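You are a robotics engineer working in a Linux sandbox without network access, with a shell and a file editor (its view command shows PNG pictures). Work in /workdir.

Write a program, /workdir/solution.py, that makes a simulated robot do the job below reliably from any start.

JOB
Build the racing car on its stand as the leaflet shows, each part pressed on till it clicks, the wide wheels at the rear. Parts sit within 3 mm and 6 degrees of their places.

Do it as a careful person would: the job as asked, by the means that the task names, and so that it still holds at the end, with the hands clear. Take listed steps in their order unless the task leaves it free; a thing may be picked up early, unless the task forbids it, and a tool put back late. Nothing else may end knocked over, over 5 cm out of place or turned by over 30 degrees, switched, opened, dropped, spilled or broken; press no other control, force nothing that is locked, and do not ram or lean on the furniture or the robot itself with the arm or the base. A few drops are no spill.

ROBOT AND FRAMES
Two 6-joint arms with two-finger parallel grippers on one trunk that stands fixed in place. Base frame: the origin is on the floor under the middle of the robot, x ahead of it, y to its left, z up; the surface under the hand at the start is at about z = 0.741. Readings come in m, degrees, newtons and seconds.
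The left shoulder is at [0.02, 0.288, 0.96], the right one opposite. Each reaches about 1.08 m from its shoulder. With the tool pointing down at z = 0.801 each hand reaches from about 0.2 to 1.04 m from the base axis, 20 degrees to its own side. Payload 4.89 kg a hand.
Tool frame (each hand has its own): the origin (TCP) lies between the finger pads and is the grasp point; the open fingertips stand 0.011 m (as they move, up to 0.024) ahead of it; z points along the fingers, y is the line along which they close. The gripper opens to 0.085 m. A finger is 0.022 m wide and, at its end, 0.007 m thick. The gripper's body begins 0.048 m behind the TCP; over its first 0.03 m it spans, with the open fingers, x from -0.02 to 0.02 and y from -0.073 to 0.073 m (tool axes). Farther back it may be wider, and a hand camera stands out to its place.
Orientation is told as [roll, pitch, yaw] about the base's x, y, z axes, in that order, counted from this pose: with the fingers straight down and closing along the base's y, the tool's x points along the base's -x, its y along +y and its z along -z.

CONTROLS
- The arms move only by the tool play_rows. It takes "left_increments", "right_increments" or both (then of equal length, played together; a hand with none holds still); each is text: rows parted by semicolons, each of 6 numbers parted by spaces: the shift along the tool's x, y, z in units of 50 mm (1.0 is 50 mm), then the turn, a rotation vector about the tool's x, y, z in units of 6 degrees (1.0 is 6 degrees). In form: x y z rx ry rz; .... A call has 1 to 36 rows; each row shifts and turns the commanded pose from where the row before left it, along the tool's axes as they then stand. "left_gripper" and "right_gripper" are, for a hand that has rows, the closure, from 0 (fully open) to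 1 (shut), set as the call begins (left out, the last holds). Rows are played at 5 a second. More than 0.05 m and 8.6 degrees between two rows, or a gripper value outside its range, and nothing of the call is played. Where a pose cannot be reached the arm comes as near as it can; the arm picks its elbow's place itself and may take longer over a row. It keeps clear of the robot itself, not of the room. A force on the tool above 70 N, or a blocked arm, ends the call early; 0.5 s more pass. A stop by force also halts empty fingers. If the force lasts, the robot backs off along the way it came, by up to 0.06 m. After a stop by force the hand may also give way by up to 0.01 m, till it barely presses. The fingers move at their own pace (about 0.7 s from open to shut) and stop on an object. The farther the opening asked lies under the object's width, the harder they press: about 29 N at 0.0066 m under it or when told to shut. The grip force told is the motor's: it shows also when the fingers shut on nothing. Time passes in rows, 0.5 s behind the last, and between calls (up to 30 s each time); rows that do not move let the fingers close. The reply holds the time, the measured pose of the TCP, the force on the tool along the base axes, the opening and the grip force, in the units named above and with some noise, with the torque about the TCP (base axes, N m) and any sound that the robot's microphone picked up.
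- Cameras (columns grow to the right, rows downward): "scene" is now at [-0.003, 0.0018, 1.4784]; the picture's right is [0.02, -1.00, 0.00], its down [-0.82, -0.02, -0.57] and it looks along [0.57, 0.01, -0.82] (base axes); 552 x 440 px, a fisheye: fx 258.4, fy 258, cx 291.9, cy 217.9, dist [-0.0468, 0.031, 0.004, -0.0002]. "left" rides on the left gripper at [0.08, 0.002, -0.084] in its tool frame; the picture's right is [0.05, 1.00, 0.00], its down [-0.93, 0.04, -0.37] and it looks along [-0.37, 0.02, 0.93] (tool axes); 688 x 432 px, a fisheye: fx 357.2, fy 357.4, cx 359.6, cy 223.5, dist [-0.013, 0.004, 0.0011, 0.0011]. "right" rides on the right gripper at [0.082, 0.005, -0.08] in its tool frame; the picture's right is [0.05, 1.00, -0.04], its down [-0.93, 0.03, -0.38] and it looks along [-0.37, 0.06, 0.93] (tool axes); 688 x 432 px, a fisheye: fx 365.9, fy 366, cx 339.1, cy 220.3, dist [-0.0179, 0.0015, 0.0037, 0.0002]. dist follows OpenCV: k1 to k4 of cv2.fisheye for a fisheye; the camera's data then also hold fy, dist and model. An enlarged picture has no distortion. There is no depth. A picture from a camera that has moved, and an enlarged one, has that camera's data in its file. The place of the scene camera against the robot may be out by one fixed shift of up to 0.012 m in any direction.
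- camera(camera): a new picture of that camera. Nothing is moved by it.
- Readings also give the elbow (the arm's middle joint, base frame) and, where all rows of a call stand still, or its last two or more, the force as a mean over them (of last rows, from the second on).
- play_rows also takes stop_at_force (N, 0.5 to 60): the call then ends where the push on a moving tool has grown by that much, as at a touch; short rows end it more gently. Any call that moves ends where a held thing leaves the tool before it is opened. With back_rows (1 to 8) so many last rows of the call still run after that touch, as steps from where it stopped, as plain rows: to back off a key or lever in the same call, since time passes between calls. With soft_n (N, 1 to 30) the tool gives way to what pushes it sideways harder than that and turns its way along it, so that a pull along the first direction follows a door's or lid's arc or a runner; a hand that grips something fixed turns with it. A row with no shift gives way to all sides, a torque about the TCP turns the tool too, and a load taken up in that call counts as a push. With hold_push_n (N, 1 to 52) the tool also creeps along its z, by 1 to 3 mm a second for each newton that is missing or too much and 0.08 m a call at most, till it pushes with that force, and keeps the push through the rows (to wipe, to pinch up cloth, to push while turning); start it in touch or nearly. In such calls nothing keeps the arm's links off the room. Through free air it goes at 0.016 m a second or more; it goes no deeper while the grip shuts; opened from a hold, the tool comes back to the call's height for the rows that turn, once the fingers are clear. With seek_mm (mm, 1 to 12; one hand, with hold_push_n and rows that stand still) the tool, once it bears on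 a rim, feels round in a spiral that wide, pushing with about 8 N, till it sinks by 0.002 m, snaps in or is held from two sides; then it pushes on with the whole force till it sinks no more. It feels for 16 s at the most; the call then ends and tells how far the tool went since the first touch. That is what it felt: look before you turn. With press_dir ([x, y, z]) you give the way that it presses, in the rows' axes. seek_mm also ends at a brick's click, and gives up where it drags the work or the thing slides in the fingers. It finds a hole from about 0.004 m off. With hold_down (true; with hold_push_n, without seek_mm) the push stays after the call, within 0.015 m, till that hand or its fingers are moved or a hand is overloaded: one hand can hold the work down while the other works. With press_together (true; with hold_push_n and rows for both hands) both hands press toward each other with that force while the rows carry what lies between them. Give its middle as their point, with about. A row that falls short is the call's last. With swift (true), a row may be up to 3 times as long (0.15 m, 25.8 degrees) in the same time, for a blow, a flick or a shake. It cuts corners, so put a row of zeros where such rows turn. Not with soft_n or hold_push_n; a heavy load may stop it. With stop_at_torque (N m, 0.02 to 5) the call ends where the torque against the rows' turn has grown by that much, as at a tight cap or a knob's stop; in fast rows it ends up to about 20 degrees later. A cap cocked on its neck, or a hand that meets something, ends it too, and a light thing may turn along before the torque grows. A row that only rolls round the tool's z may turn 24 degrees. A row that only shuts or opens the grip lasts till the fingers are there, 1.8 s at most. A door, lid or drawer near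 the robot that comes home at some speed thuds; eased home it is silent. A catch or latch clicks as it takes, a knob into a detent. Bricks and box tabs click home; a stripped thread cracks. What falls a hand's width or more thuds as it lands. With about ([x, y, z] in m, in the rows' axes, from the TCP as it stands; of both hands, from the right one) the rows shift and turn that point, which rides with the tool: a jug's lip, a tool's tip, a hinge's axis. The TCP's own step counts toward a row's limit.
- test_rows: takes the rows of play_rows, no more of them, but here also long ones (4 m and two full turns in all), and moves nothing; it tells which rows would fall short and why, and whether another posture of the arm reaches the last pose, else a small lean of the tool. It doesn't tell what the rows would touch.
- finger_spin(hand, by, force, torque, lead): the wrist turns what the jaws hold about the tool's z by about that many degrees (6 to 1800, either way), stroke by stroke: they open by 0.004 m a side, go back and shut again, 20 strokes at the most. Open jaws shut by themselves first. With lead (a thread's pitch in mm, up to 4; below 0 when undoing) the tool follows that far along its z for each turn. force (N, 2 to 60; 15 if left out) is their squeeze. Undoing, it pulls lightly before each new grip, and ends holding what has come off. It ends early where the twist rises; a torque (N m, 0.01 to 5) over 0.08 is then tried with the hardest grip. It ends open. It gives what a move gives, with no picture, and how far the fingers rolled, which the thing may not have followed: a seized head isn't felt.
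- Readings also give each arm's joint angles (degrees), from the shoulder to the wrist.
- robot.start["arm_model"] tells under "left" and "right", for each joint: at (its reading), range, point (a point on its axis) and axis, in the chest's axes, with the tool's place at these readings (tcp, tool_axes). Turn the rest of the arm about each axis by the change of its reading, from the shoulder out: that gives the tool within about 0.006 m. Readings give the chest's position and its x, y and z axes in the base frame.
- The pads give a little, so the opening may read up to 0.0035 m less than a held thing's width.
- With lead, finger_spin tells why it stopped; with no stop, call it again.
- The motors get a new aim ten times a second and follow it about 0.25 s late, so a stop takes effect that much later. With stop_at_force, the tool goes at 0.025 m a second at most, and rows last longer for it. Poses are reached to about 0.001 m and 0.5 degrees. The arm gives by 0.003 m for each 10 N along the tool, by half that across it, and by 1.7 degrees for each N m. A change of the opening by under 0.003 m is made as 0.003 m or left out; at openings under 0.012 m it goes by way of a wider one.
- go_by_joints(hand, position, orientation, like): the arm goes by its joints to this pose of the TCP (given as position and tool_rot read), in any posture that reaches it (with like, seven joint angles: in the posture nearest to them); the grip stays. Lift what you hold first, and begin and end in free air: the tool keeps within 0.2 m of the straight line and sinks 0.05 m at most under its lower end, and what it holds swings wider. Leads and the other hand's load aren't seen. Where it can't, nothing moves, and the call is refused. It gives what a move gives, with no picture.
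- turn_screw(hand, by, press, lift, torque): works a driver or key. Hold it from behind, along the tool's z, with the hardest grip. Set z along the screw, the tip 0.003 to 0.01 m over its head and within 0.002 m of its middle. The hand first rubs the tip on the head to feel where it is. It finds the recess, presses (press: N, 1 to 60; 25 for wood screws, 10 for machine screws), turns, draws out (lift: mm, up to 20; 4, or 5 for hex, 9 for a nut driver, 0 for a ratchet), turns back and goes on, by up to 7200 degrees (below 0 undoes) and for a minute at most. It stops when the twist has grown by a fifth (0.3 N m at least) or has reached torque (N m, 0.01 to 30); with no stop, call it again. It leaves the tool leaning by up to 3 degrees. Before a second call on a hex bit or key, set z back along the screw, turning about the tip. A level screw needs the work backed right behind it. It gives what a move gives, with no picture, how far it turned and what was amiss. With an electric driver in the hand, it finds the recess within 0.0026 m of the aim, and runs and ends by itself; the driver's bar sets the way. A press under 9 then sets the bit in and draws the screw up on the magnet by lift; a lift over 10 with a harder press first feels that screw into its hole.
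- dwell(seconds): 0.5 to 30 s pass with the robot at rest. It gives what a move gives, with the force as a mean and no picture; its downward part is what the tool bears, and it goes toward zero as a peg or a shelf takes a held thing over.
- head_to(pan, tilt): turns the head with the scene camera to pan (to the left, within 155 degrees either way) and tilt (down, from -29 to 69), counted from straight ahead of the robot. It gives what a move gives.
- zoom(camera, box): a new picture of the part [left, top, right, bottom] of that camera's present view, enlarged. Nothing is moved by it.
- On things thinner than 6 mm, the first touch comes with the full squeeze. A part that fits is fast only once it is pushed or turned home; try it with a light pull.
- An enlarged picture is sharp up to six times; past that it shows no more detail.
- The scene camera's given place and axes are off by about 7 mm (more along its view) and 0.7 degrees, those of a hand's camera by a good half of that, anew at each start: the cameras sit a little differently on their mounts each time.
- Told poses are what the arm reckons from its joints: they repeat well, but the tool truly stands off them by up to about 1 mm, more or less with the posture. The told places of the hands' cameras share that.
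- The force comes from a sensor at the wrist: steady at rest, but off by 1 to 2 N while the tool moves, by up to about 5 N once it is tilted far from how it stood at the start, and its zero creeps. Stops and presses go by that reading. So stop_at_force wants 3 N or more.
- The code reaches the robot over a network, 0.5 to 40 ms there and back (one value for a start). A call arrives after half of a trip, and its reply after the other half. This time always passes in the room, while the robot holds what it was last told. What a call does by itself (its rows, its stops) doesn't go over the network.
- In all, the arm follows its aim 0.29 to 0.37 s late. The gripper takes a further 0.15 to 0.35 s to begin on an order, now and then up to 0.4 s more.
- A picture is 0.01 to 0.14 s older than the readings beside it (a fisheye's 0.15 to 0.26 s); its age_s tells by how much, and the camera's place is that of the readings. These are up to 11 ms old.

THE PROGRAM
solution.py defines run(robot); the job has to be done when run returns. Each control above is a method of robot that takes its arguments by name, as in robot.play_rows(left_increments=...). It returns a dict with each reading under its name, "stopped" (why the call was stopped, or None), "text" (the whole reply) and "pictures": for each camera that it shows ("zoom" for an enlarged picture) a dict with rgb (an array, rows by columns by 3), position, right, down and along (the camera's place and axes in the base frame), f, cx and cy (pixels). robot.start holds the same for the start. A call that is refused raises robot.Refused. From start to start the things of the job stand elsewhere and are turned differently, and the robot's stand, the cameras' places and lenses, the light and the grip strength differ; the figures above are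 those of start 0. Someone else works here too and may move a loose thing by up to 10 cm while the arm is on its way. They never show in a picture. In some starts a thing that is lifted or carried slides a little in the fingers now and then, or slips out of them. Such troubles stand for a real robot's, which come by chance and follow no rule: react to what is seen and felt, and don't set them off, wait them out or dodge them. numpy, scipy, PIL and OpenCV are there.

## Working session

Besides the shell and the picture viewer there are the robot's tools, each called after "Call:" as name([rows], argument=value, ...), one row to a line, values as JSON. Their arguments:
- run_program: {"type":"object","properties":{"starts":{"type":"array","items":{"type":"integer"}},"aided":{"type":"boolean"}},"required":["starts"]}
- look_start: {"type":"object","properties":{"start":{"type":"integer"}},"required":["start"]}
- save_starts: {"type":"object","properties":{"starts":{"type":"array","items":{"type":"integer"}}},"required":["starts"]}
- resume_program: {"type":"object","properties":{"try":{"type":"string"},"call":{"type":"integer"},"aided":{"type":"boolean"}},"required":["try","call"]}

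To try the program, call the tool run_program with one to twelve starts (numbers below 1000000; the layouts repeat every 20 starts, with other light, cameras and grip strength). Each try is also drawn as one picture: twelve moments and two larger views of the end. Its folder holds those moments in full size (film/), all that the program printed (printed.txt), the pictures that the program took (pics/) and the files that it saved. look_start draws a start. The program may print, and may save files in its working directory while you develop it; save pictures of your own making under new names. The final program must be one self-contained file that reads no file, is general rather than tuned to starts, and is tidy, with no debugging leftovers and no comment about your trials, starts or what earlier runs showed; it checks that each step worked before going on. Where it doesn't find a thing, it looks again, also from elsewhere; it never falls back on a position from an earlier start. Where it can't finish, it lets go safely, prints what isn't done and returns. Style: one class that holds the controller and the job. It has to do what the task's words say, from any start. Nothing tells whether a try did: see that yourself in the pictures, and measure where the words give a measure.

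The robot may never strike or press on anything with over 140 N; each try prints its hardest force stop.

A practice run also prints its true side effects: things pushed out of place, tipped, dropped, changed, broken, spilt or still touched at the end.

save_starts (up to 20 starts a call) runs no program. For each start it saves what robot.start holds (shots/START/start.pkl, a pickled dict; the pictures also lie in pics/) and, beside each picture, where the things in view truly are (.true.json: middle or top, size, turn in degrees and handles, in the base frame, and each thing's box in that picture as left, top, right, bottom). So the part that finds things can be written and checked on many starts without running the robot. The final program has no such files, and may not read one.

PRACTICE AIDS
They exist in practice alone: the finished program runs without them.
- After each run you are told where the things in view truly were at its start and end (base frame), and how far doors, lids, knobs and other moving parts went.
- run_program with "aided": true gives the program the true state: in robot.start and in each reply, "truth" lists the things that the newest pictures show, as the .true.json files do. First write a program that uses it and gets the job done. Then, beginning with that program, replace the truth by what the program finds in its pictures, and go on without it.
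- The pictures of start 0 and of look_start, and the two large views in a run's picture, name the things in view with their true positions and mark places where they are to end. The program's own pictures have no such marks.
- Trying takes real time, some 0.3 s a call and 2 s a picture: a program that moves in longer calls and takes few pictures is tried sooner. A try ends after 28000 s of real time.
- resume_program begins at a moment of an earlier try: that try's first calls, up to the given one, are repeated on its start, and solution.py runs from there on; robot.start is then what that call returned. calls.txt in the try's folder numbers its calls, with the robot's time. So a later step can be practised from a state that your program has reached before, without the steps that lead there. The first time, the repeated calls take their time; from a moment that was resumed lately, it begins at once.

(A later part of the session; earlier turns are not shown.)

Call:
run_program(starts=[0], aided=true)

```text
start 0: the program ran to its end; ended at 172 s after 207 calls; force stops 0; side effects: none; picture: runs/004_start0/film.png
truly, at the start (base frame, m): racing car chassis middle [0.76, -0.008, 0.78], turned -111.0 degrees; copper radiator middle [0.755, 0.157, 0.758], turned -70.0 degrees; green nose cowl middle [0.918, 0.237, 0.766], turned -92.0 degrees; tan racing seat middle [0.838, 0.307, 0.773], turned -155.0 degrees; black dashboard middle [0.566, 0.197, 0.751], turned -129.0 degrees; silver roll hoop middle [0.704, 0.258, 0.783], turned 52.0 degrees; racing engine middle [0.846, -0.246, 0.769], turned 172.0 degrees; gold intake block middle [0.725, -0.272, 0.764], turned -121.0 degrees; grey gearbox middle [0.804, -0.383, 0.766], turned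 155.0 degrees; yellow rear wing middle [0.732, -0.374, 0.768], turned -42.0 degrees; front racing wheel middle [0.642, 0.179, 0.776], turned 96.0 degrees; front racing wheel middle [0.641, 0.069, 0.776], turned 161.0 degrees; rear racing wheel middle [0.629, -0.139, 0.778], turned 97.0 degrees; rear racing wheel middle [0.608, -0.24, 0.778], turned 85.0 degrees; blue project board middle [0.75, -0.038, 0.751], turned -94.0 degrees
truly, at the end (base frame, m): racing car chassis middle [0.76, -0.008, 0.78], turned -111.0 degrees; copper radiator middle [0.755, 0.157, 0.758], turned -70.0 degrees; green nose cowl middle [0.918, 0.237, 0.766], turned -92.0 degrees; tan racing seat middle [0.838, 0.307, 0.773], turned -155.0 degrees; black dashboard middle [0.566, 0.197, 0.751], turned -129.0 degrees; silver roll hoop middle [0.704, 0.258, 0.783], turned 52.0 degrees; racing engine middle [0.846, -0.246, 0.769], turned 172.0 degrees; gold intake block middle [0.725, -0.272, 0.764], turned -121.0 degrees; grey gearbox middle [0.804, -0.383, 0.766], turned 155.0 degrees; yellow rear wing middle [0.732, -0.374, 0.768], turned -42.0 degrees; front racing wheel middle [0.642, 0.179, 0.776], turned 96.0 degrees; front racing wheel middle [0.641, 0.069, 0.776], turned 161.0 degrees; rear racing wheel middle [0.629, -0.139, 0.778], turned 97.0 degrees; rear racing wheel middle [0.608, -0.24, 0.778], turned 85.0 degrees; blue lead middle [0.603, 0.705, 0.779]
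0.079]
rear racing wheel 3 [-0.001 -0.    -0.   ]
racing car chassis 4 [-0. -0. -0.]
racing engine 4 [ 0.    -0.001 -0.002]
gold intake block 4 [-0.     0.001  0.   ]
grey gearbox 4 [ 0. -0. -0.]
yellow rear wing 4 [ 0.  0. -0.]
rear racing wheel 4 [-0.     0.001 -0.   ]
racing car chassis 5 [-0.206 -0.115  0.145]
racing engine 5 [-0.29   0.121  0.154]
gold intake block 5 [-0.168  0.144  0.157]
grey gearbox 5 [-0.245  0.251  0.152]
yellow rear wing 5 [-0.17   0.235  0.145]
rear racing wheel 5 [-0.066 -0.002  0.134]
racing car chassis 6 [-0.25   0.033  0.085]
racing engine 6 [-0.33   0.263  0.092]
gold intake block 6 [-0.193  0.264  0.089]
grey gearbox 6 [-0.261  0.356  0.082]
yellow rear wing 6 [-0.176  0.317  0.073]
rear racing wheel 6 [-0.072  0.081  0.062]
copper radiator 0 [-0.  0.  0.]
green nose cowl 0 [-0.148 -0.071 -0.008]
tan racing seat 0 [-0.062 -0.123 -0.014]
black dashboard 0 [-0. -0. -0.]
silver roll hoop 0 [ 0.    -0.     0.001]
front racing wheel 0 [ 0.     0.    -0.001]
copper radiator 1 [ 0.     0.    -0.001]
green nose cowl 1 [ 0.001  0.001 -0.   ]
tan racing seat 1 [-0.001 -0.001  0.001]
black dashboard 1 [-0.     0.001  0.   ]
silver roll hoop 1 [ 0.001 -0.001  0.001]
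front racing wheel 1 [-0.002 -0.    -0.001]
copper radiator 2 [ 0.001 -0.001 -0.   ]
green nose cowl 2 [-0.  0.  0.]
tan racing seat 2 [ 0.002 -0.    -0.   ]
black dashboard 2 [-0.001  0.001 -0.001]
silver roll hoop 2 [-0.001  0.001  0.001]
front racing wheel 2 [0.001 0.    0.   ]
copper radiator 3 [-0.147  0.038  0.149]
green nose cowl 3 [-0.309 -0.042  0.14 ]
tan racing seat 3 [-0.228 -0.11   0.132]
black dashboard 3 [0.042 0.001 0.15 ]
silver roll hoop 3 [-0.096 -0.059  0.115]
front racing wheel 3 [-0.035  0.021  0.12 ]
copper radiator 4 [-0.001 -0.    -0.   ]
green nose cowl 4 [ 0.001 -0.     0.   ]
tan racing seat 4 [-0.001 -0.001  0.   ]
black dashboard 4 [ 0.001 -0.     0.   ]
silver roll hoop 4 [ 0.    -0.     0.002]
front racing wheel 4 [-0. -0. -0.]
copper radiator 5 [-0.058 -0.005  0.113]
green nose cowl 5 [-0.22  -0.084  0.104]
tan racing seat 5 [-0.139 -0.152  0.095]
black dashboard 5 [ 0.  0. -0.]
silver roll hoop 5 [-0.021 -0.01  -0.004]
front racing wheel 5 [-0.001  0.    -0.001]
copper radiator 6 [-0.151  0.155  0.076]
green nose cowl 6 [-0.314  0.075  0.067]
tan racing seat 6 [-0.234  0.005  0.06 ]
475 is not a number from 0 to 432
black dashboard 6 [0.036 0.112 0.08 ]
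silver roll hoop 6 [-0.103  0.049  0.047]
front racing wheel 6 [-0.041  0.128  0.053]
```

```bash
cd /workdir; cat > dev/mont.py <<'E'
#!/usr/bin/env python3
import sys,cv2,numpy as np
# mont.py cols size [flip] files...
cols,size=int(sys.argv[1]),int(sys.argv[2]); fs=sys.argv[3:]
flip=fs[0]=='flip'
if flip: fs=fs[1:]
ims=[]
for f in fs:
    a=cv2.imread(f)
    if a is None: a=np.zeros((size,size,3),np.uint8)
    if flip: a=a[::-1,::-1]
    a=cv2.resize(a,(size,int(round(size*a.shape[0]/a.shape[1]))),interpolation=cv2.INTER_AREA).copy()
    cv2.putText(a,f.split('/')[-1][:-4],(3,14),0,0.5,(0,255,255),1); ims.append(a)
H=max(i.shape[0] for i in ims)
ims=[np.vstack([i,np.zeros((H-i.shape[0],size,3),np.uint8)]) for i in ims]
while len(ims)%cols: ims.append(np.zeros_like(ims[0]))
cv2.imwrite('/workdir/pics/m.png',np.vstack([np.hstack(ims[i:i+cols]) for i in range(0,len(ims),cols)]))
E
chmod +x dev/mont.py; cd runs/004_start0; head -1 printed.txt; ../../dev/mont.py 4 400 flip L??.png L.png
```

```text
[{'name': 'racing car leaflet', 'centre': [1.037, -0.112, 0.874], 'size': [0.42, 0.193, 0.265], 'yaw': -93.0, 'tilt': 0, 'foot_top_z': [0.741, 1.007]}]
```

View /workdir/pics/m.png

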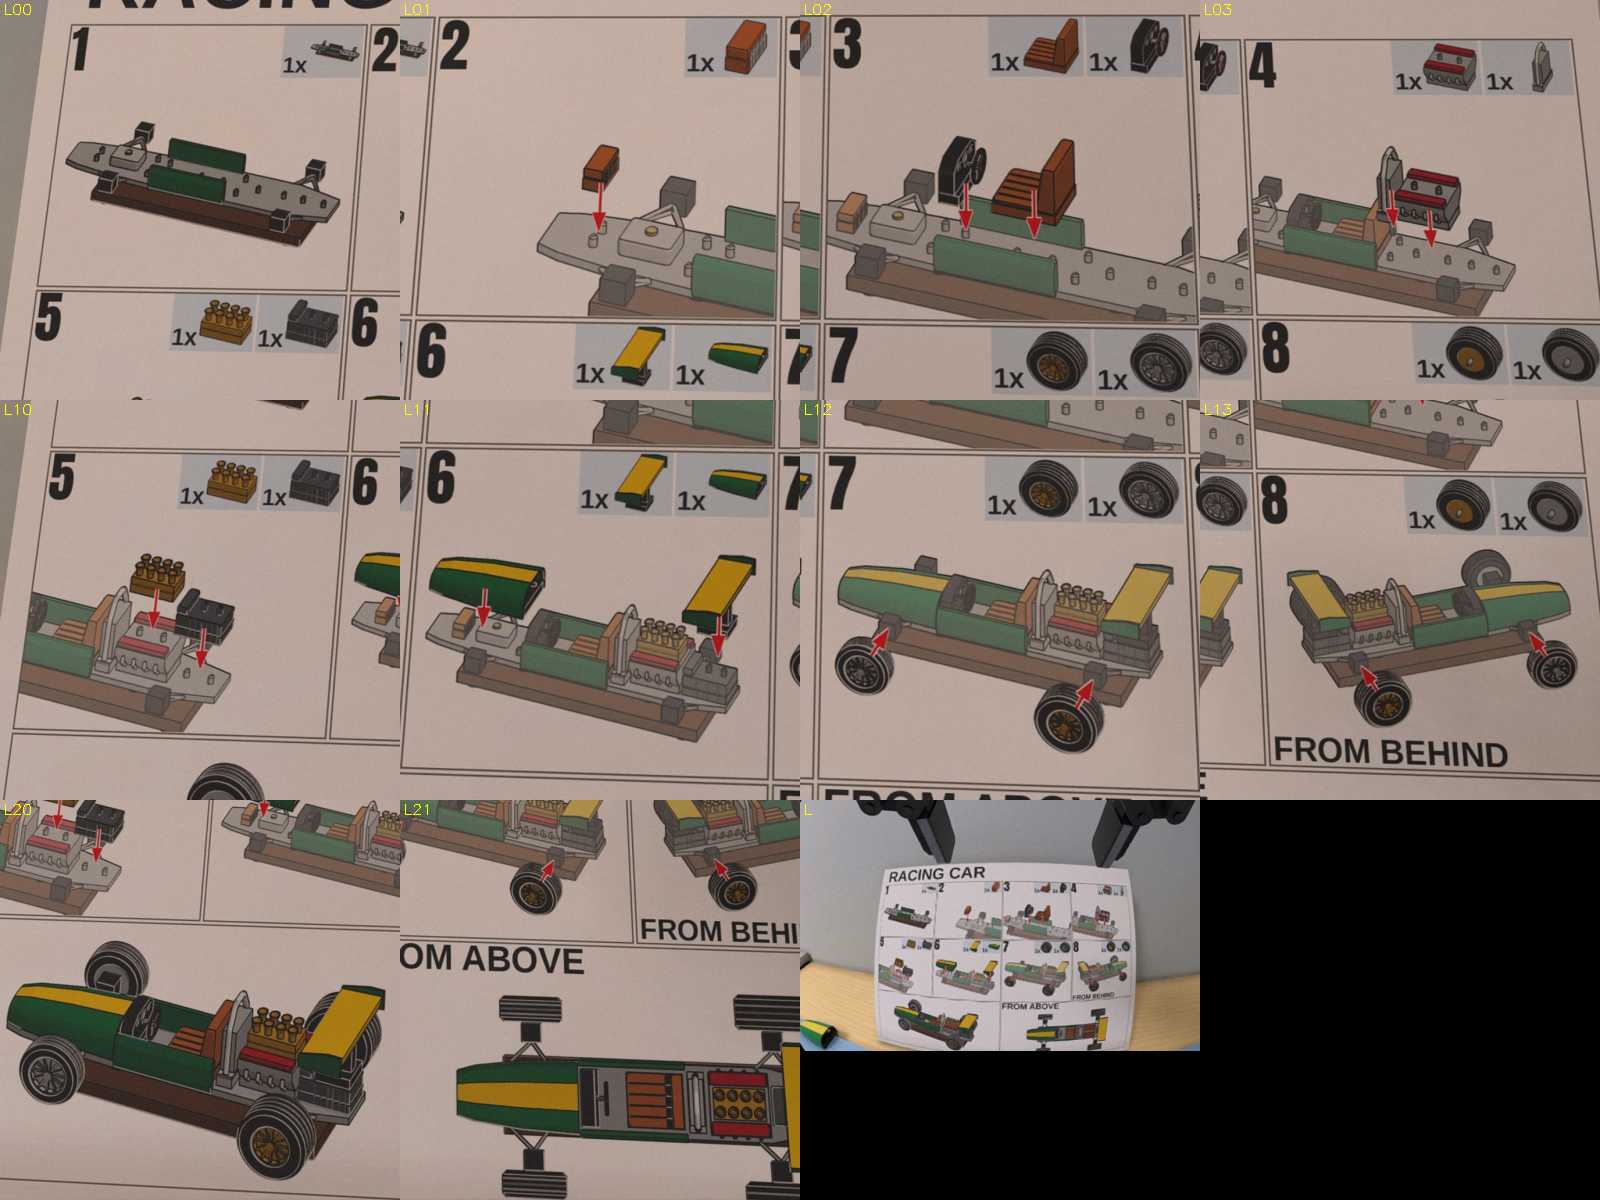

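```bash
cd /workdir/runs/004_start0; ls *_0.png; ../../dev/mont.py 5 330 flip {radiatorc,dashboardb,hoops,seatt,cowlg}_{0,1,2,4,5}.png; cp /workdir/pics/m.png /workdir/pics/m1.png;  ../../dev/mont.py 5 330 flip {enginer,blockg,gearboxg,wingy,wheelr}_{0,1,2,3,4}.png
```

```text
blockg_0.png
chassisr_0.png
cowlg_0.png
dashboardb_0.png
enginer_0.png
gearboxg_0.png
hoops_0.png
radiatorc_0.png
seatt_0.png
wheelf_0.png
wheelr_0.png
wingy_0.png[ WARN:0@0.050] global loadsave.cpp:275 findDecoder imread_('enginer_3.png'): can't open/read file: check file path/integrity
[ WARN:0@0.144] global loadsave.cpp:275 findDecoder imread_('gearboxg_3.png'): can't open/read file: check file path/integrity
```

View /workdir/pics/m1.png

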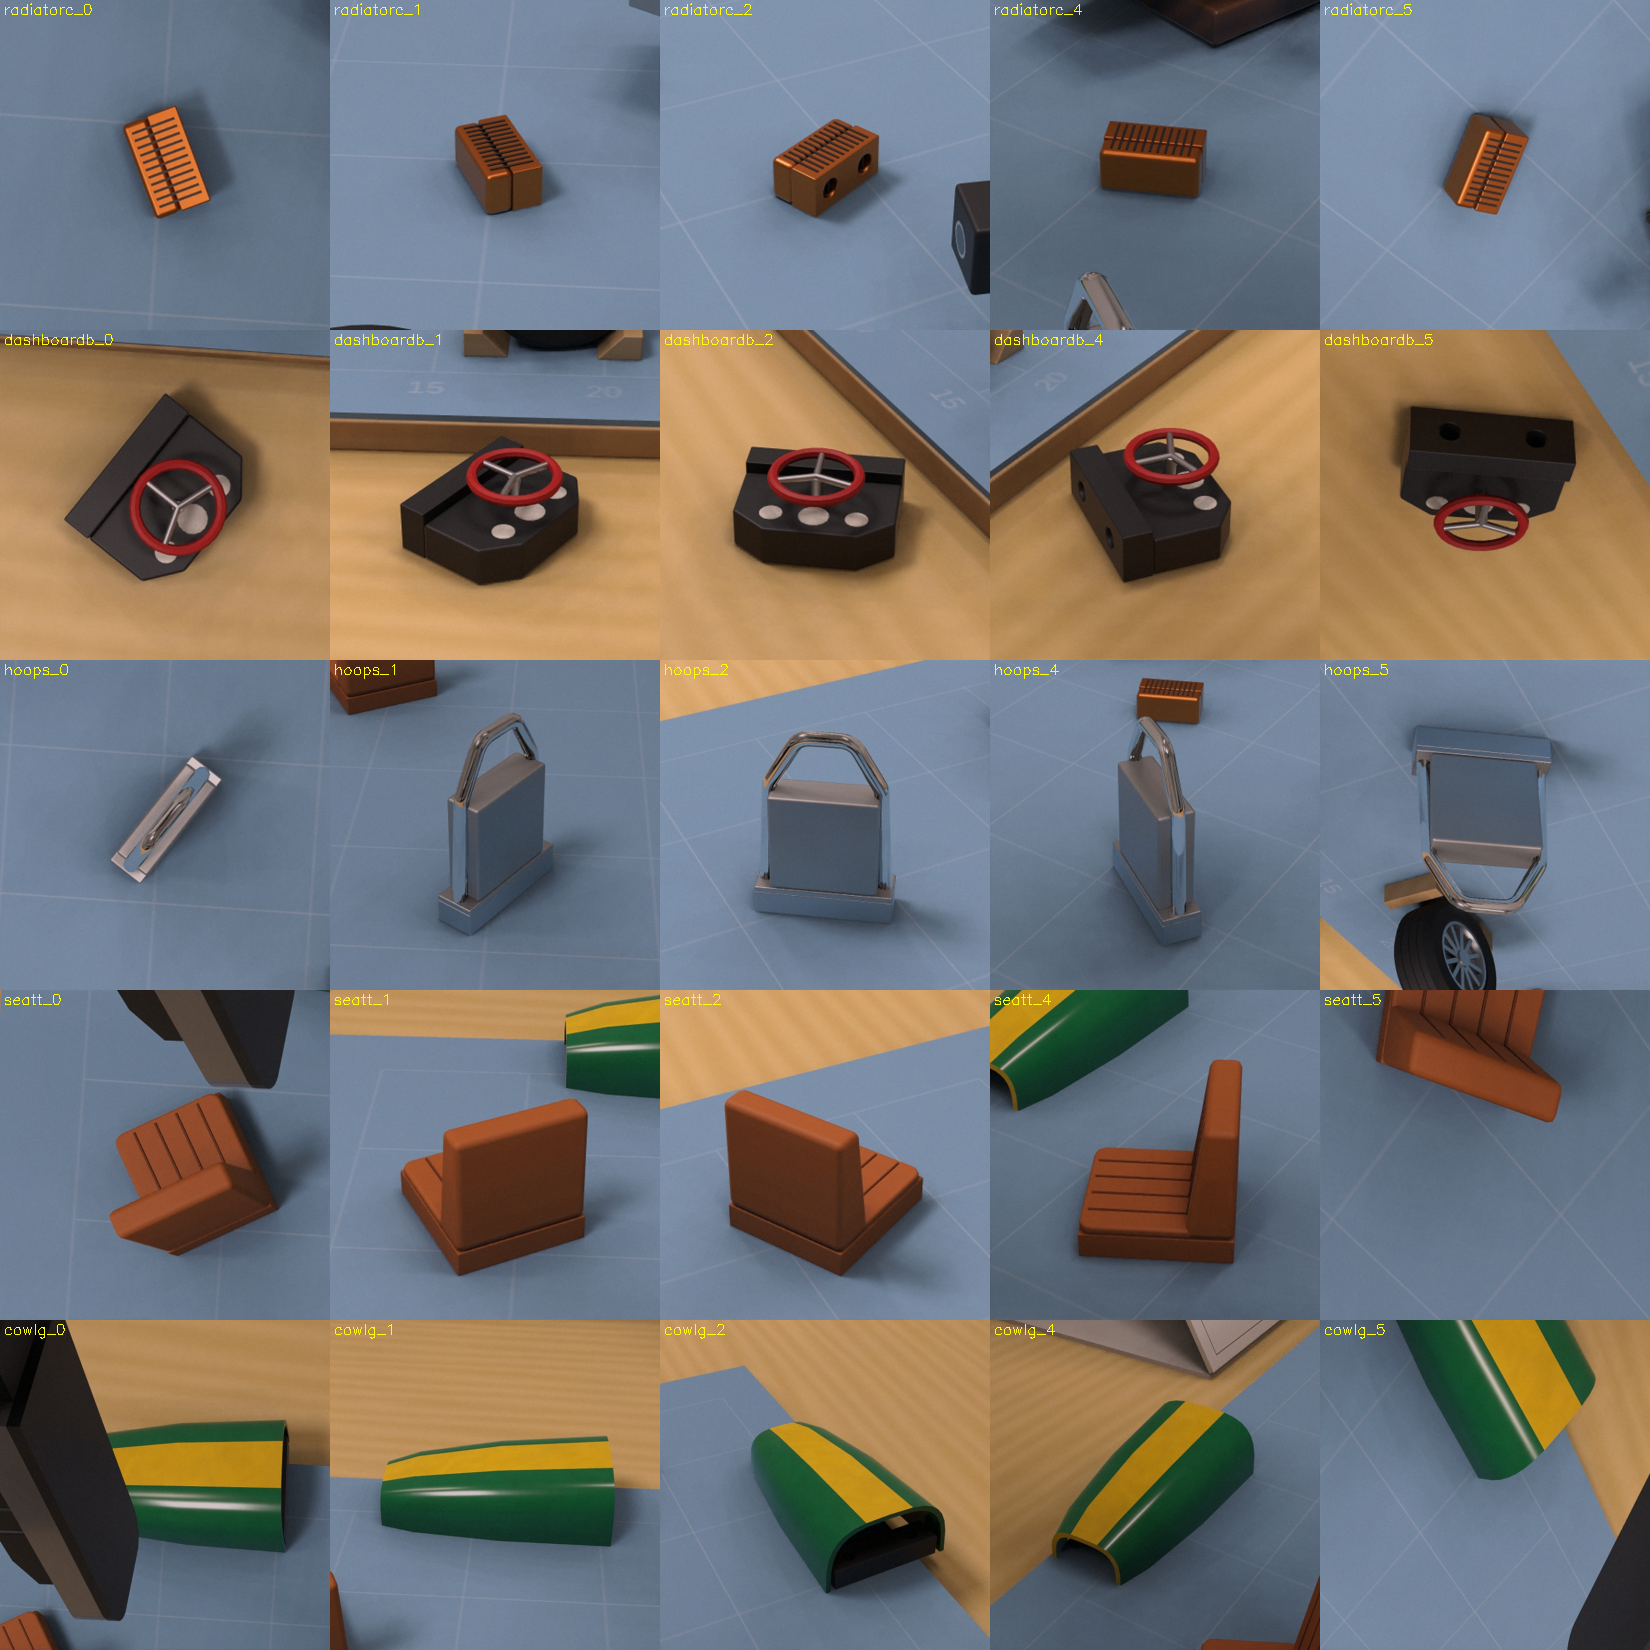

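View /workdir/pics/m.png

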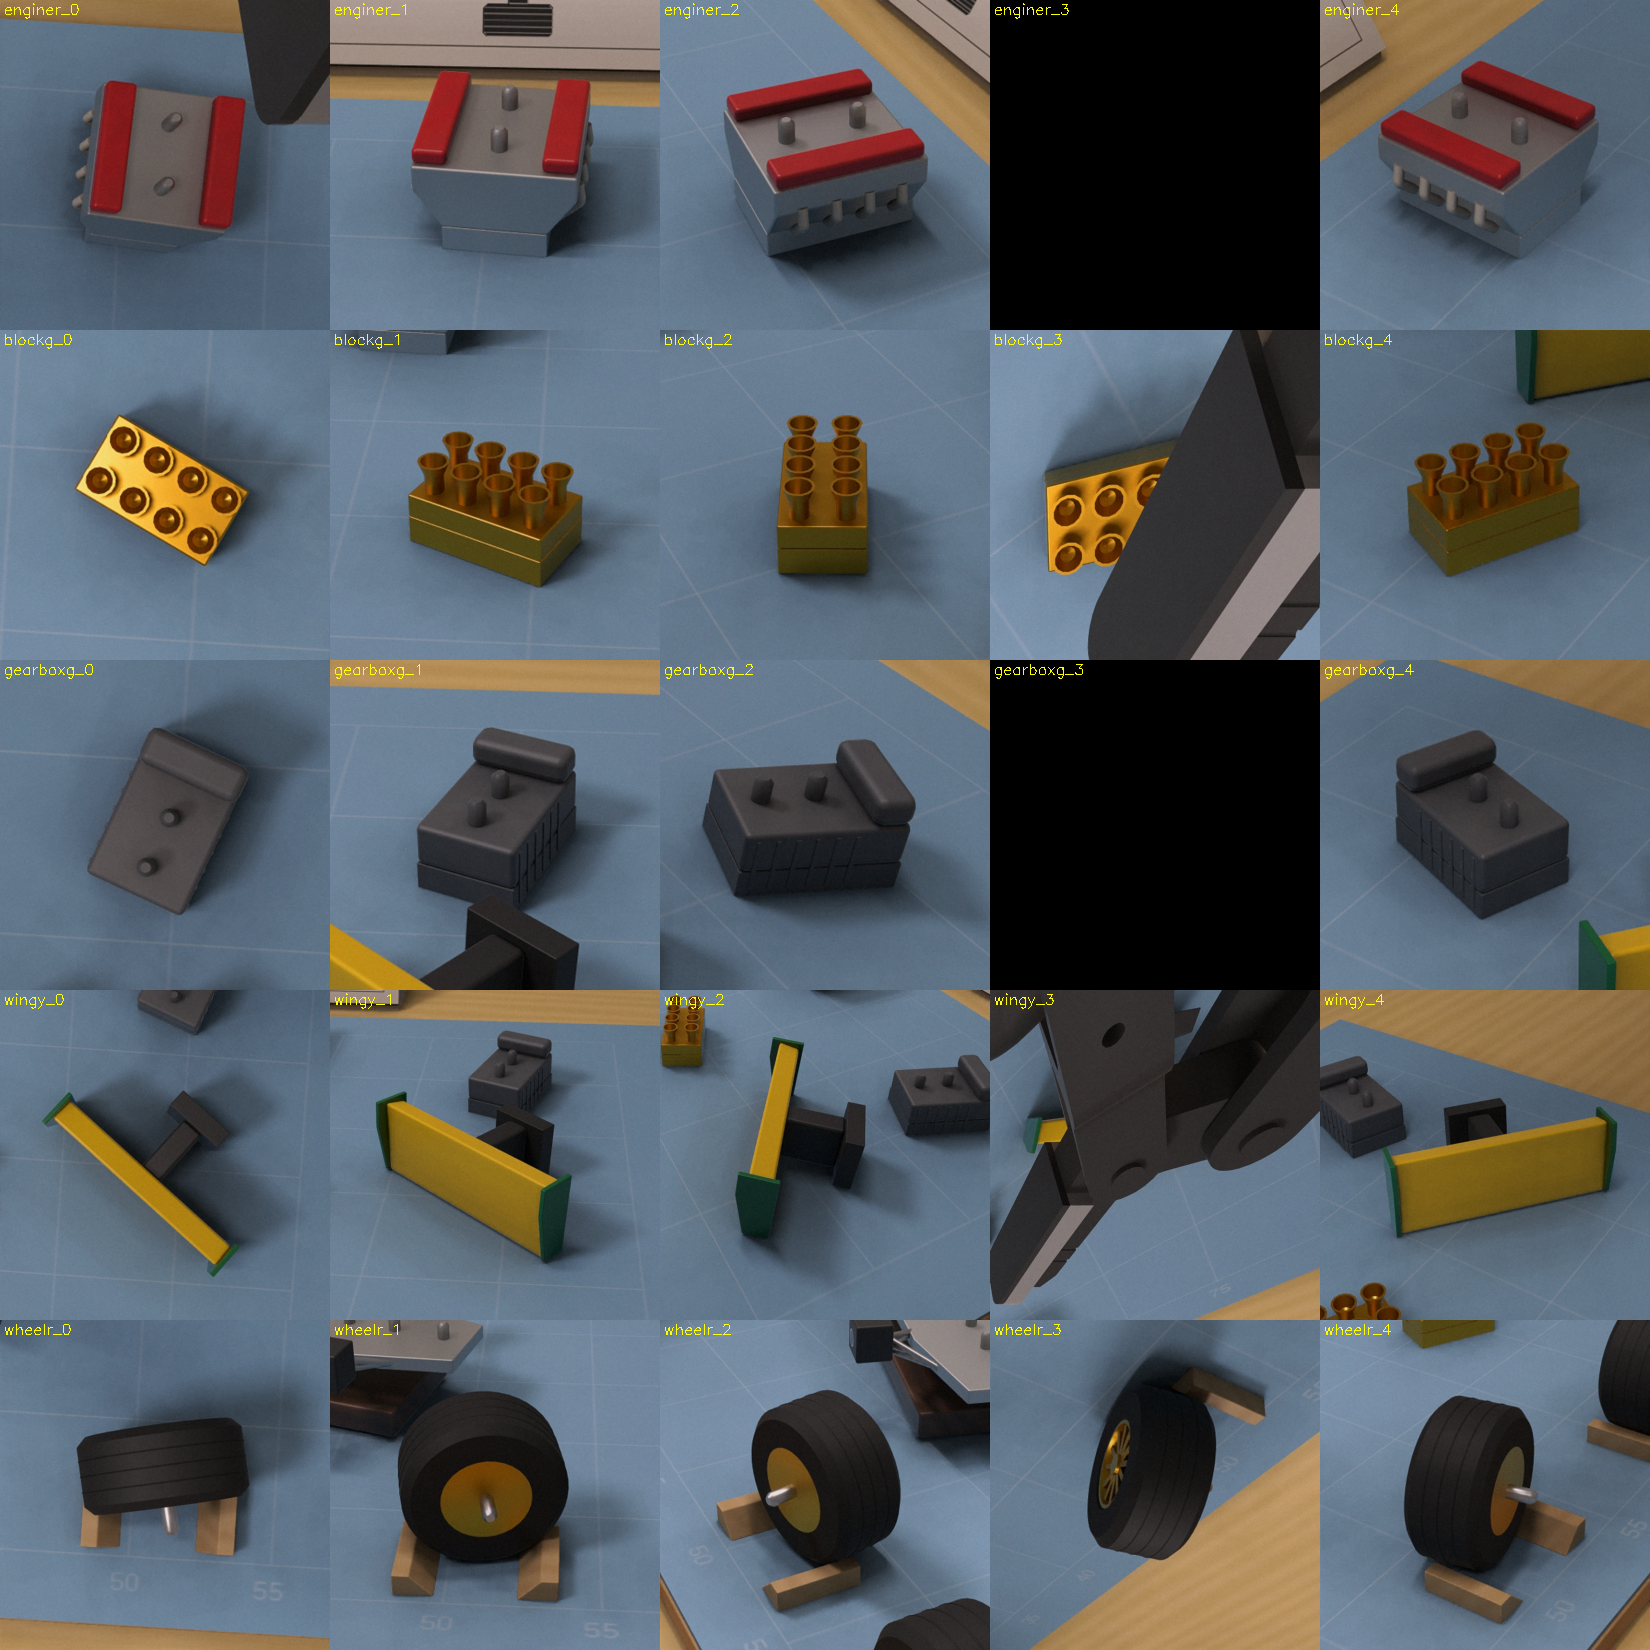

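```bash
cd /workdir/runs/004_start0; ../../dev/mont.py 2 688 flip chassisr_{0,1,2,4}.png; cp /workdir/pics/m.png /workdir/pics/m1.png; cd /workdir; python3 - <<'E'
import cv2,numpy as np
ims=[]
for s in range(20):
    a=cv2.imread(f'shots/{s}/pics/000_scene.png')[50:260,130:480]
    a=cv2.resize(a,(400,240)); cv2.putText(a,str(s),(3,16),0,0.6,(0,255,255),2); ims.append(a)
cv2.imwrite('pics/m.png',np.vstack([np.hstack(ims[i:i+4]) for i in range(0,20,4)]))
E
```

```text
(no output)
```

View /workdir/pics/m1.png

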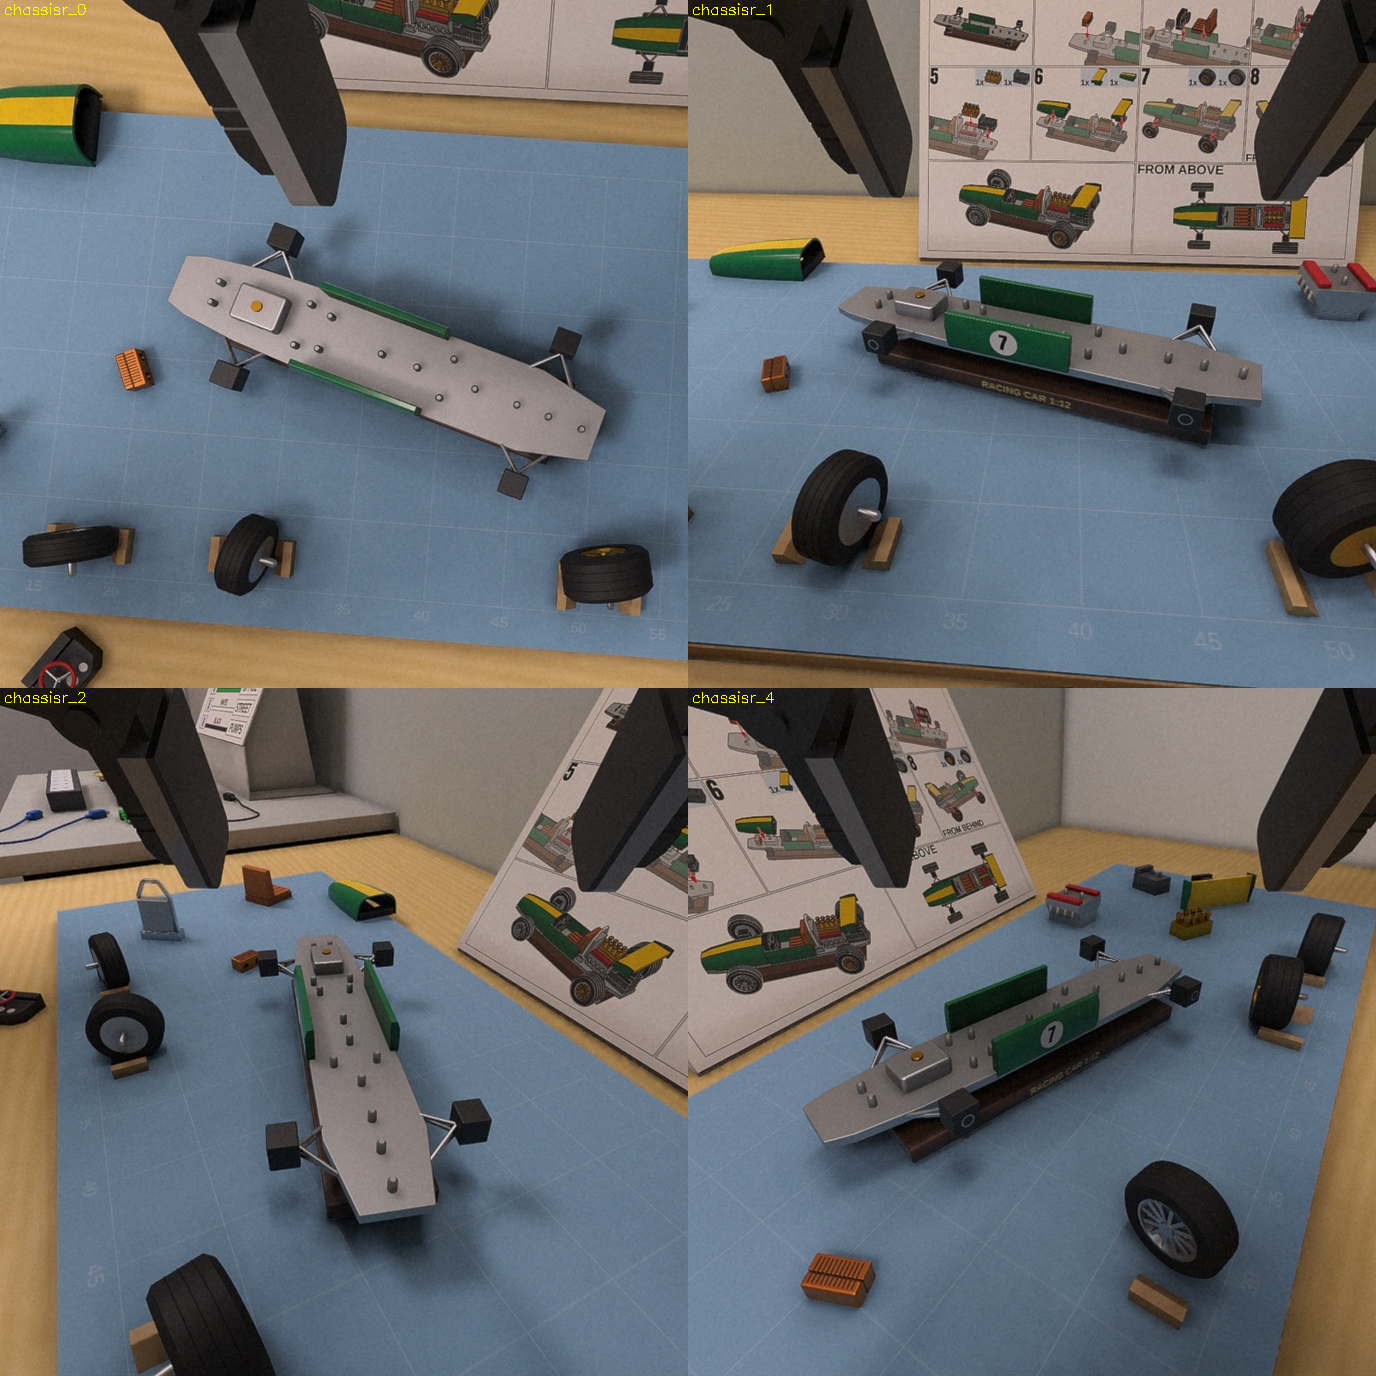

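View /workdir/pics/m.png

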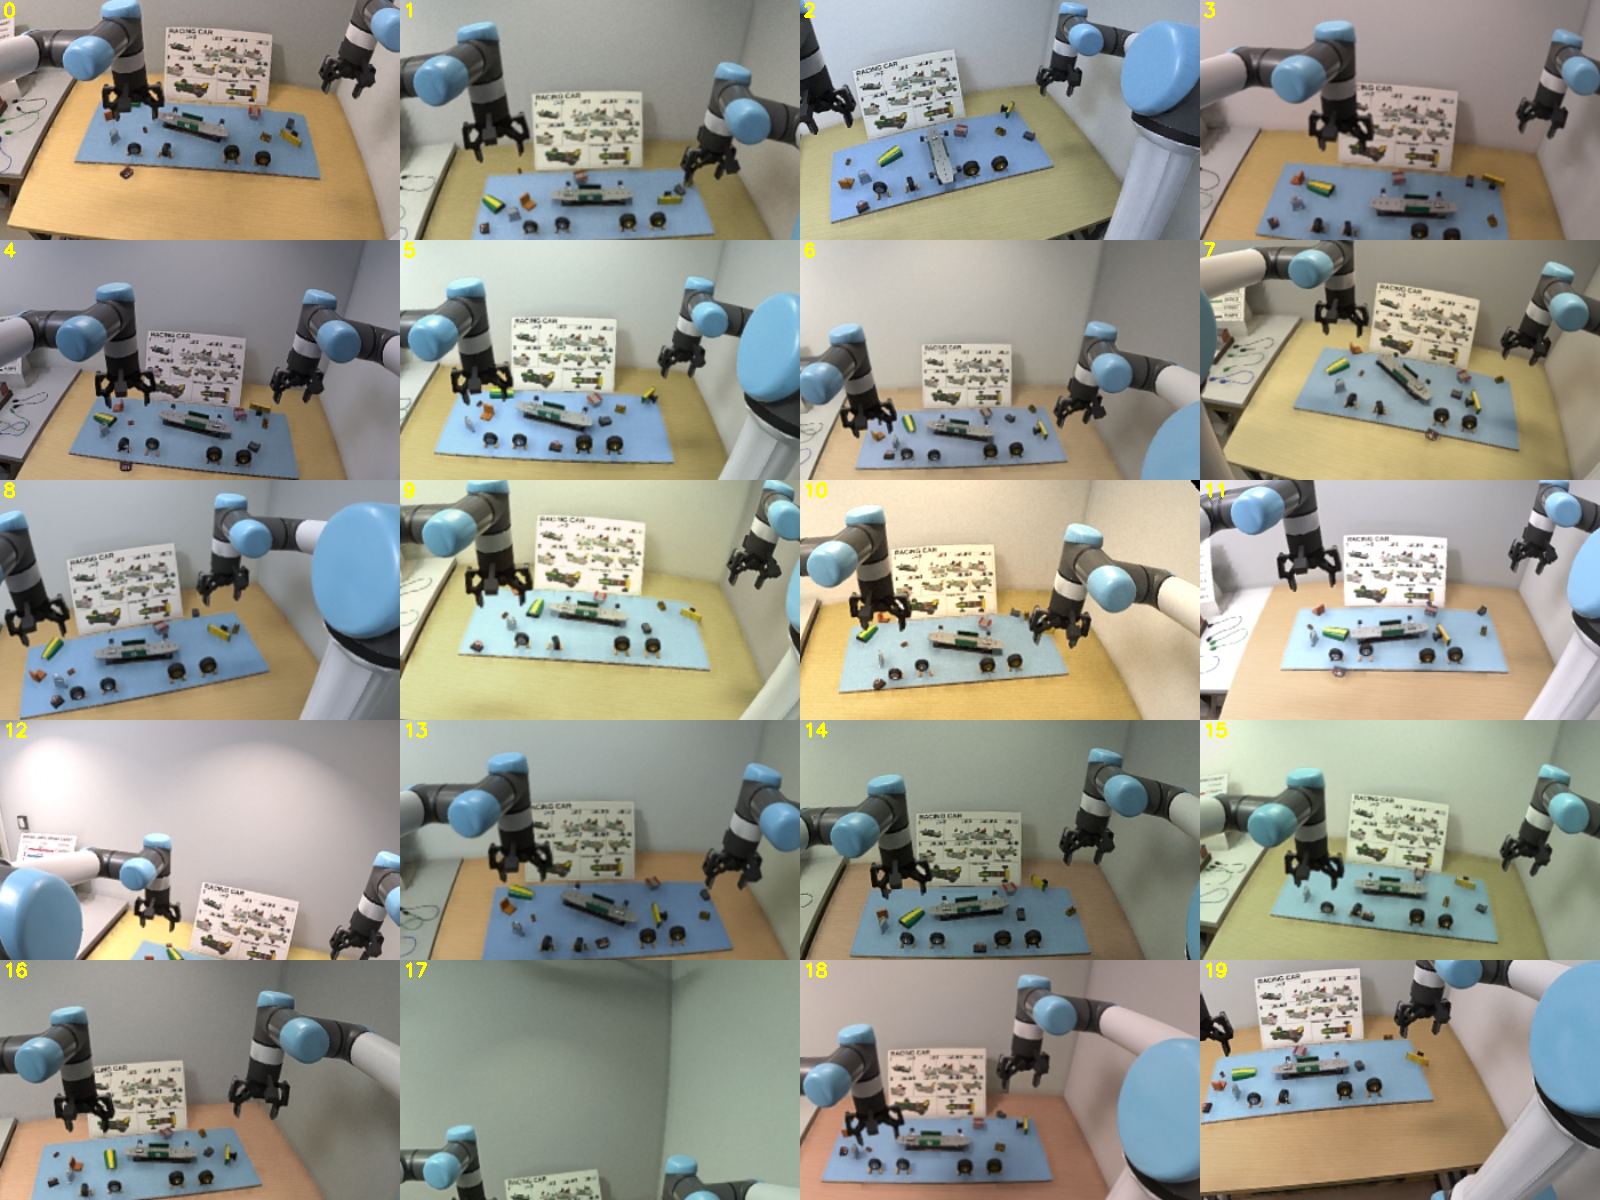

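Call:
save_starts(starts=[20,21,22,23,24,25,26,27,28,29,30,31,32,33,34,35,36,37,38,39])

```text
shots/20: start.pkl, pics/000_scene.true.json, pics/000_right.true.json, pics/000_left.true.json
shots/21: start.pkl, pics/000_scene.true.json, pics/000_right.true.json, pics/000_left.true.json
shots/22: start.pkl, pics/000_scene.true.json, pics/000_right.true.json, pics/000_left.true.json
shots/23: start.pkl, pics/000_scene.true.json, pics/000_right.true.json, pics/000_left.true.json
shots/24: start.pkl, pics/000_scene.true.json, pics/000_right.true.json, pics/000_left.true.json
shots/25: start.pkl, pics/000_scene.true.json, pics/000_right.true.json, pics/000_left.true.json
shots/26: start.pkl, pics/000_scene.true.json, pics/000_right.true.json, pics/000_left.true.json
shots/27: start.pkl, pics/000_scene.true.json, pics/000_right.true.json, pics/000_left.true.json
shots/28: start.pkl, pics/000_scene.true.json, pics/000_right.true.json, pics/000_left.true.json
shots/29: start.pkl, pics/000_scene.true.json, pics/000_right.true.json, pics/000_left.true.json
shots/30: start.pkl, pics/000_scene.true.json, pics/000_right.true.json, pics/000_left.true.json
shots/31: start.pkl, pics/000_scene.true.json, pics/000_right.true.json, pics/000_left.true.json
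shots/32: start.pkl, pics/000_scene.true.json, pics/000_right.true.json, pics/000_left.true.json
shots/33: start.pkl, pics/000_scene.true.json, pics/000_right.true.json, pics/000_left.true.json
shots/34: start.pkl, pics/000_scene.true.json, pics/000_right.true.json, pics/000_left.true.json
shots/35: start.pkl, pics/000_scene.true.json, pics/000_right.true.json, pics/000_left.true.json
shots/36: start.pkl, pics/000_scene.true.json, pics/000_right.true.json, pics/000_left.true.json
shots/37: start.pkl, pics/000_scene.true.json, pics/000_right.true.json, pics/000_left.true.json
shots/38: start.pkl, pics/000_scene.true.json, pics/000_right.true.json, pics/000_left.true.json
shots/39: start.pkl, pics/000_scene.true.json, pics/000_right.true.json, pics/000_left.true.json
```

```bash
cd /workdir; cat > dev/truth.py <<'E'
import json
def truth(s):
    T={}
    for c in ['scene','left','right']:
        for t in json.load(open(f'/workdir/shots/{s}/pics/000_{c}.true.json'))['things']:
            T[(t['name'],tuple(t['centre']))]=t
    return [t for k,t in sorted(T.items())]
E
cd dev; python3 - <<'E'
from truth import *
import pickle,numpy as np
for s in range(40):
    T=truth(s); ch=[t for t in T if 'chassis' in t['name']][0]
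    d=pickle.load(open(f'/workdir/shots/{s}/start.pkl','rb'))
    odd=[(t['name'].split()[-1],t['tilt']) for t in T if t['tilt']!={'radiator':90,'dashboard':90,'wing':85,'wheel':90}.get(t['name'].split()[-1],0)]
    far=max((t['centre'][0],t['name'].split()[-1]) for t in T if 'leaf' not in t['name'])
    p=d['pictures']['left']
    print(s,ch['centre'],ch['size'][0],ch['yaw'],odd,far,p['f'],p.get('model'),p['rgb'].shape[:2],np.round(p['position']-d['left_position'],3))
E
```

```text
0 [0.76, -0.008, 0.78] 0.268 -111.0 [] (0.918, 'cowl') 357.2 fisheye (432, 688) [-0.081  0.001  0.085]
1 [0.685, -0.195, 0.788] 0.273 -101.0 [] (0.911, 'radiator') 359.2 fisheye (432, 688) [-0.079 -0.004  0.08 ]
2 [0.685, 0.014, 0.789] 0.286 -171.0 [] (0.935, 'wing') 362.3 fisheye (432, 688) [-0.084  0.003  0.085]
3 [0.618, -0.026, 0.771] 0.274 95.0 [] (0.779, 'wing') 366.5 fisheye (432, 688) [-0.08  -0.003  0.081]
4 [0.762, -0.154, 0.772] 0.285 66.0 [] (0.902, 'seat') 343.5 fisheye (432, 688) [-0.077 -0.004  0.082]
5 [0.741, -0.094, 0.781] 0.286 -117.0 [] (0.911, 'cowl') 338.1 fisheye (432, 688) [-0.08   0.004  0.079]
6 [0.774, -0.169, 0.783] 0.284 -113.0 [] (0.915, 'radiator') 357.5 fisheye (432, 688) [-0.083 -0.001  0.084]
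7 [0.728, 0.014, 0.779] 0.278 46.0 [('dashboard', 113), ('radiator', 0)] (0.869, 'seat') 354.2 fisheye (432, 688) [-0.079  0.002  0.079]
8 [0.706, -0.134, 0.778] 0.288 -102.0 [] (0.864, 'gearbox') 321.0 fisheye (432, 688) [-0.078  0.001  0.082]
9 [0.811, -0.16, 0.771] 0.268 -103.0 [] (0.971, 'seat') 308.9 fisheye (432, 688) [-0.084 -0.003  0.081]
10 [0.764, 0.007, 0.788] 0.269 84.0 [('seat', 18)] (0.983, 'gearbox') 342.6 fisheye (432, 688) [-0.083  0.     0.08 ]
11 [0.706, -0.103, 0.789] 0.283 93.0 [('dashboard', 111)] (0.882, 'seat') 339.0 fisheye (432, 688) [-0.082  0.005  0.084]
12 [0.725, -0.048, 0.772] 0.269 -110.0 [('block', 22)] (0.898, 'radiator') 338.6 fisheye (432, 688) [-0.076  0.     0.079]
13 [0.694, -0.069, 0.78] 0.275 62.0 [] (0.821, 'engine') 355.8 fisheye (432, 688) [-0.081 -0.006  0.078]
14 [0.73, -0.107, 0.785] 0.284 -89.0 [('wing', 81)] (0.897, 'radiator') 352.0 fisheye (432, 688) [-0.082 -0.004  0.083]
15 [0.809, -0.025, 0.781] 0.279 -89.0 [('cowl', 13)] (0.986, 'cowl') 335.8 fisheye (432, 688) [-0.083  0.004  0.084]
16 [0.812, 0.054, 0.784] 0.27 -90.0 [] (0.964, 'block') 358.8 fisheye (432, 688) [-0.078  0.001  0.083]
17 [0.772, 0.029, 0.771] 0.271 -83.0 [] (0.929, 'gearbox') 361.5 fisheye (432, 688) [-0.08   0.001  0.083]
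18 [0.758, -0.149, 0.782] 0.28 -107.0 [('cowl', 11), ('gearbox', 22)] (1.016, 'cowl') 340.5 fisheye (432, 688) [-0.075 -0.     0.08 ]
19 [0.781, -0.103, 0.777] 0.275 -100.0 [] (0.906, 'block') 332.0 fisheye (432, 688) [-0.084 -0.003  0.08 ]
20 [0.76, -0.008, 0.78] 0.268 -111.0 [] (0.918, 'cowl') 331.7 fisheye (432, 688) [-0.082 -0.005  0.082]
21 [0.685, -0.195, 0.788] 0.273 -101.0 [] (0.911, 'radiator') 336.2 fisheye (432, 688) [-0.078  0.006  0.084]
22 [0.685, 0.014, 0.789] 0.286 -171.0 [] (0.935, 'wing') 324.8 fisheye (432, 688) [-0.084 -0.003  0.079]
23 [0.618, -0.026, 0.771] 0.274 95.0 [] (0.779, 'wing') 345.1 fisheye (432, 688) [-0.084 -0.004  0.081]
24 [0.762, -0.154, 0.772] 0.285 66.0 [] (0.902, 'seat') 350.5 fisheye (432, 688) [-0.077 -0.006  0.081]
25 [0.741, -0.093, 0.781] 0.286 -117.0 [] (0.911, 'cowl') 326.2 fisheye (432, 688) [-0.079  0.001  0.082]
26 [0.774, -0.169, 0.783] 0.284 -113.0 [] (0.915, 'radiator') 337.5 fisheye (432, 688) [-0.083  0.002  0.085]
27 [0.728, 0.014, 0.779] 0.278 46.0 [('dashboard', 113), ('radiator', 0)] (0.869, 'seat') 321.2 fisheye (432, 688) [-0.08   0.005  0.083]
28 [0.706, -0.134, 0.778] 0.288 -102.0 [] (0.864, 'gearbox') 321.0 fisheye (432, 688) [-0.08  -0.001  0.085]
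29 [0.811, -0.16, 0.771] 0.268 -103.0 [] (0.971, 'seat') 307.9 fisheye (432, 688) [-0.081  0.002  0.083]
30 [0.764, 0.007, 0.788] 0.269 84.0 [('seat', 19)] (0.983, 'gearbox') 350.6 fisheye (432, 688) [-0.084 -0.006  0.079]
31 [0.706, -0.103, 0.789] 0.283 93.0 [('dashboard', 113)] (0.882, 'seat') 332.0 fisheye (432, 688) [-0.081  0.006  0.08 ]
32 [0.725, -0.048, 0.772] 0.269 -110.0 [('block', 20)] (0.898, 'radiator') 352.5 fisheye (432, 688) [-0.086 -0.005  0.084]
33 [0.694, -0.069, 0.78] 0.275 62.0 [] (0.821, 'engine') 345.2 fisheye (432, 688) [-0.077  0.005  0.081]
34 [0.73, -0.107, 0.785] 0.284 -89.0 [('wing', 81)] (0.897, 'radiator') 342.1 fisheye (432, 688) [-0.077 -0.005  0.08 ]
35 [0.809, -0.026, 0.781] 0.279 -89.0 [('cowl', 13)] (0.986, 'cowl') 341.0 fisheye (432, 688) [-0.079 -0.004  0.083]
36 [0.812, 0.054, 0.784] 0.27 -90.0 [] (0.964, 'block') 360.0 fisheye (432, 688) [-0.079 -0.002  0.079]
37 [0.772, 0.029, 0.771] 0.271 -83.0 [] (0.929, 'gearbox') 335.5 fisheye (432, 688) [-0.083 -0.001  0.083]
38 [0.758, -0.149, 0.782] 0.28 -107.0 [('cowl', 11), ('gearbox', 22)] (1.016, 'cowl') 342.5 fisheye (432, 688) [-0.081  0.003  0.085]
39 [0.781, -0.103, 0.777] 0.275 -100.0 [] (0.905, 'block') 320.1 fisheye (432, 688) [-0.08   0.005  0.082]
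```

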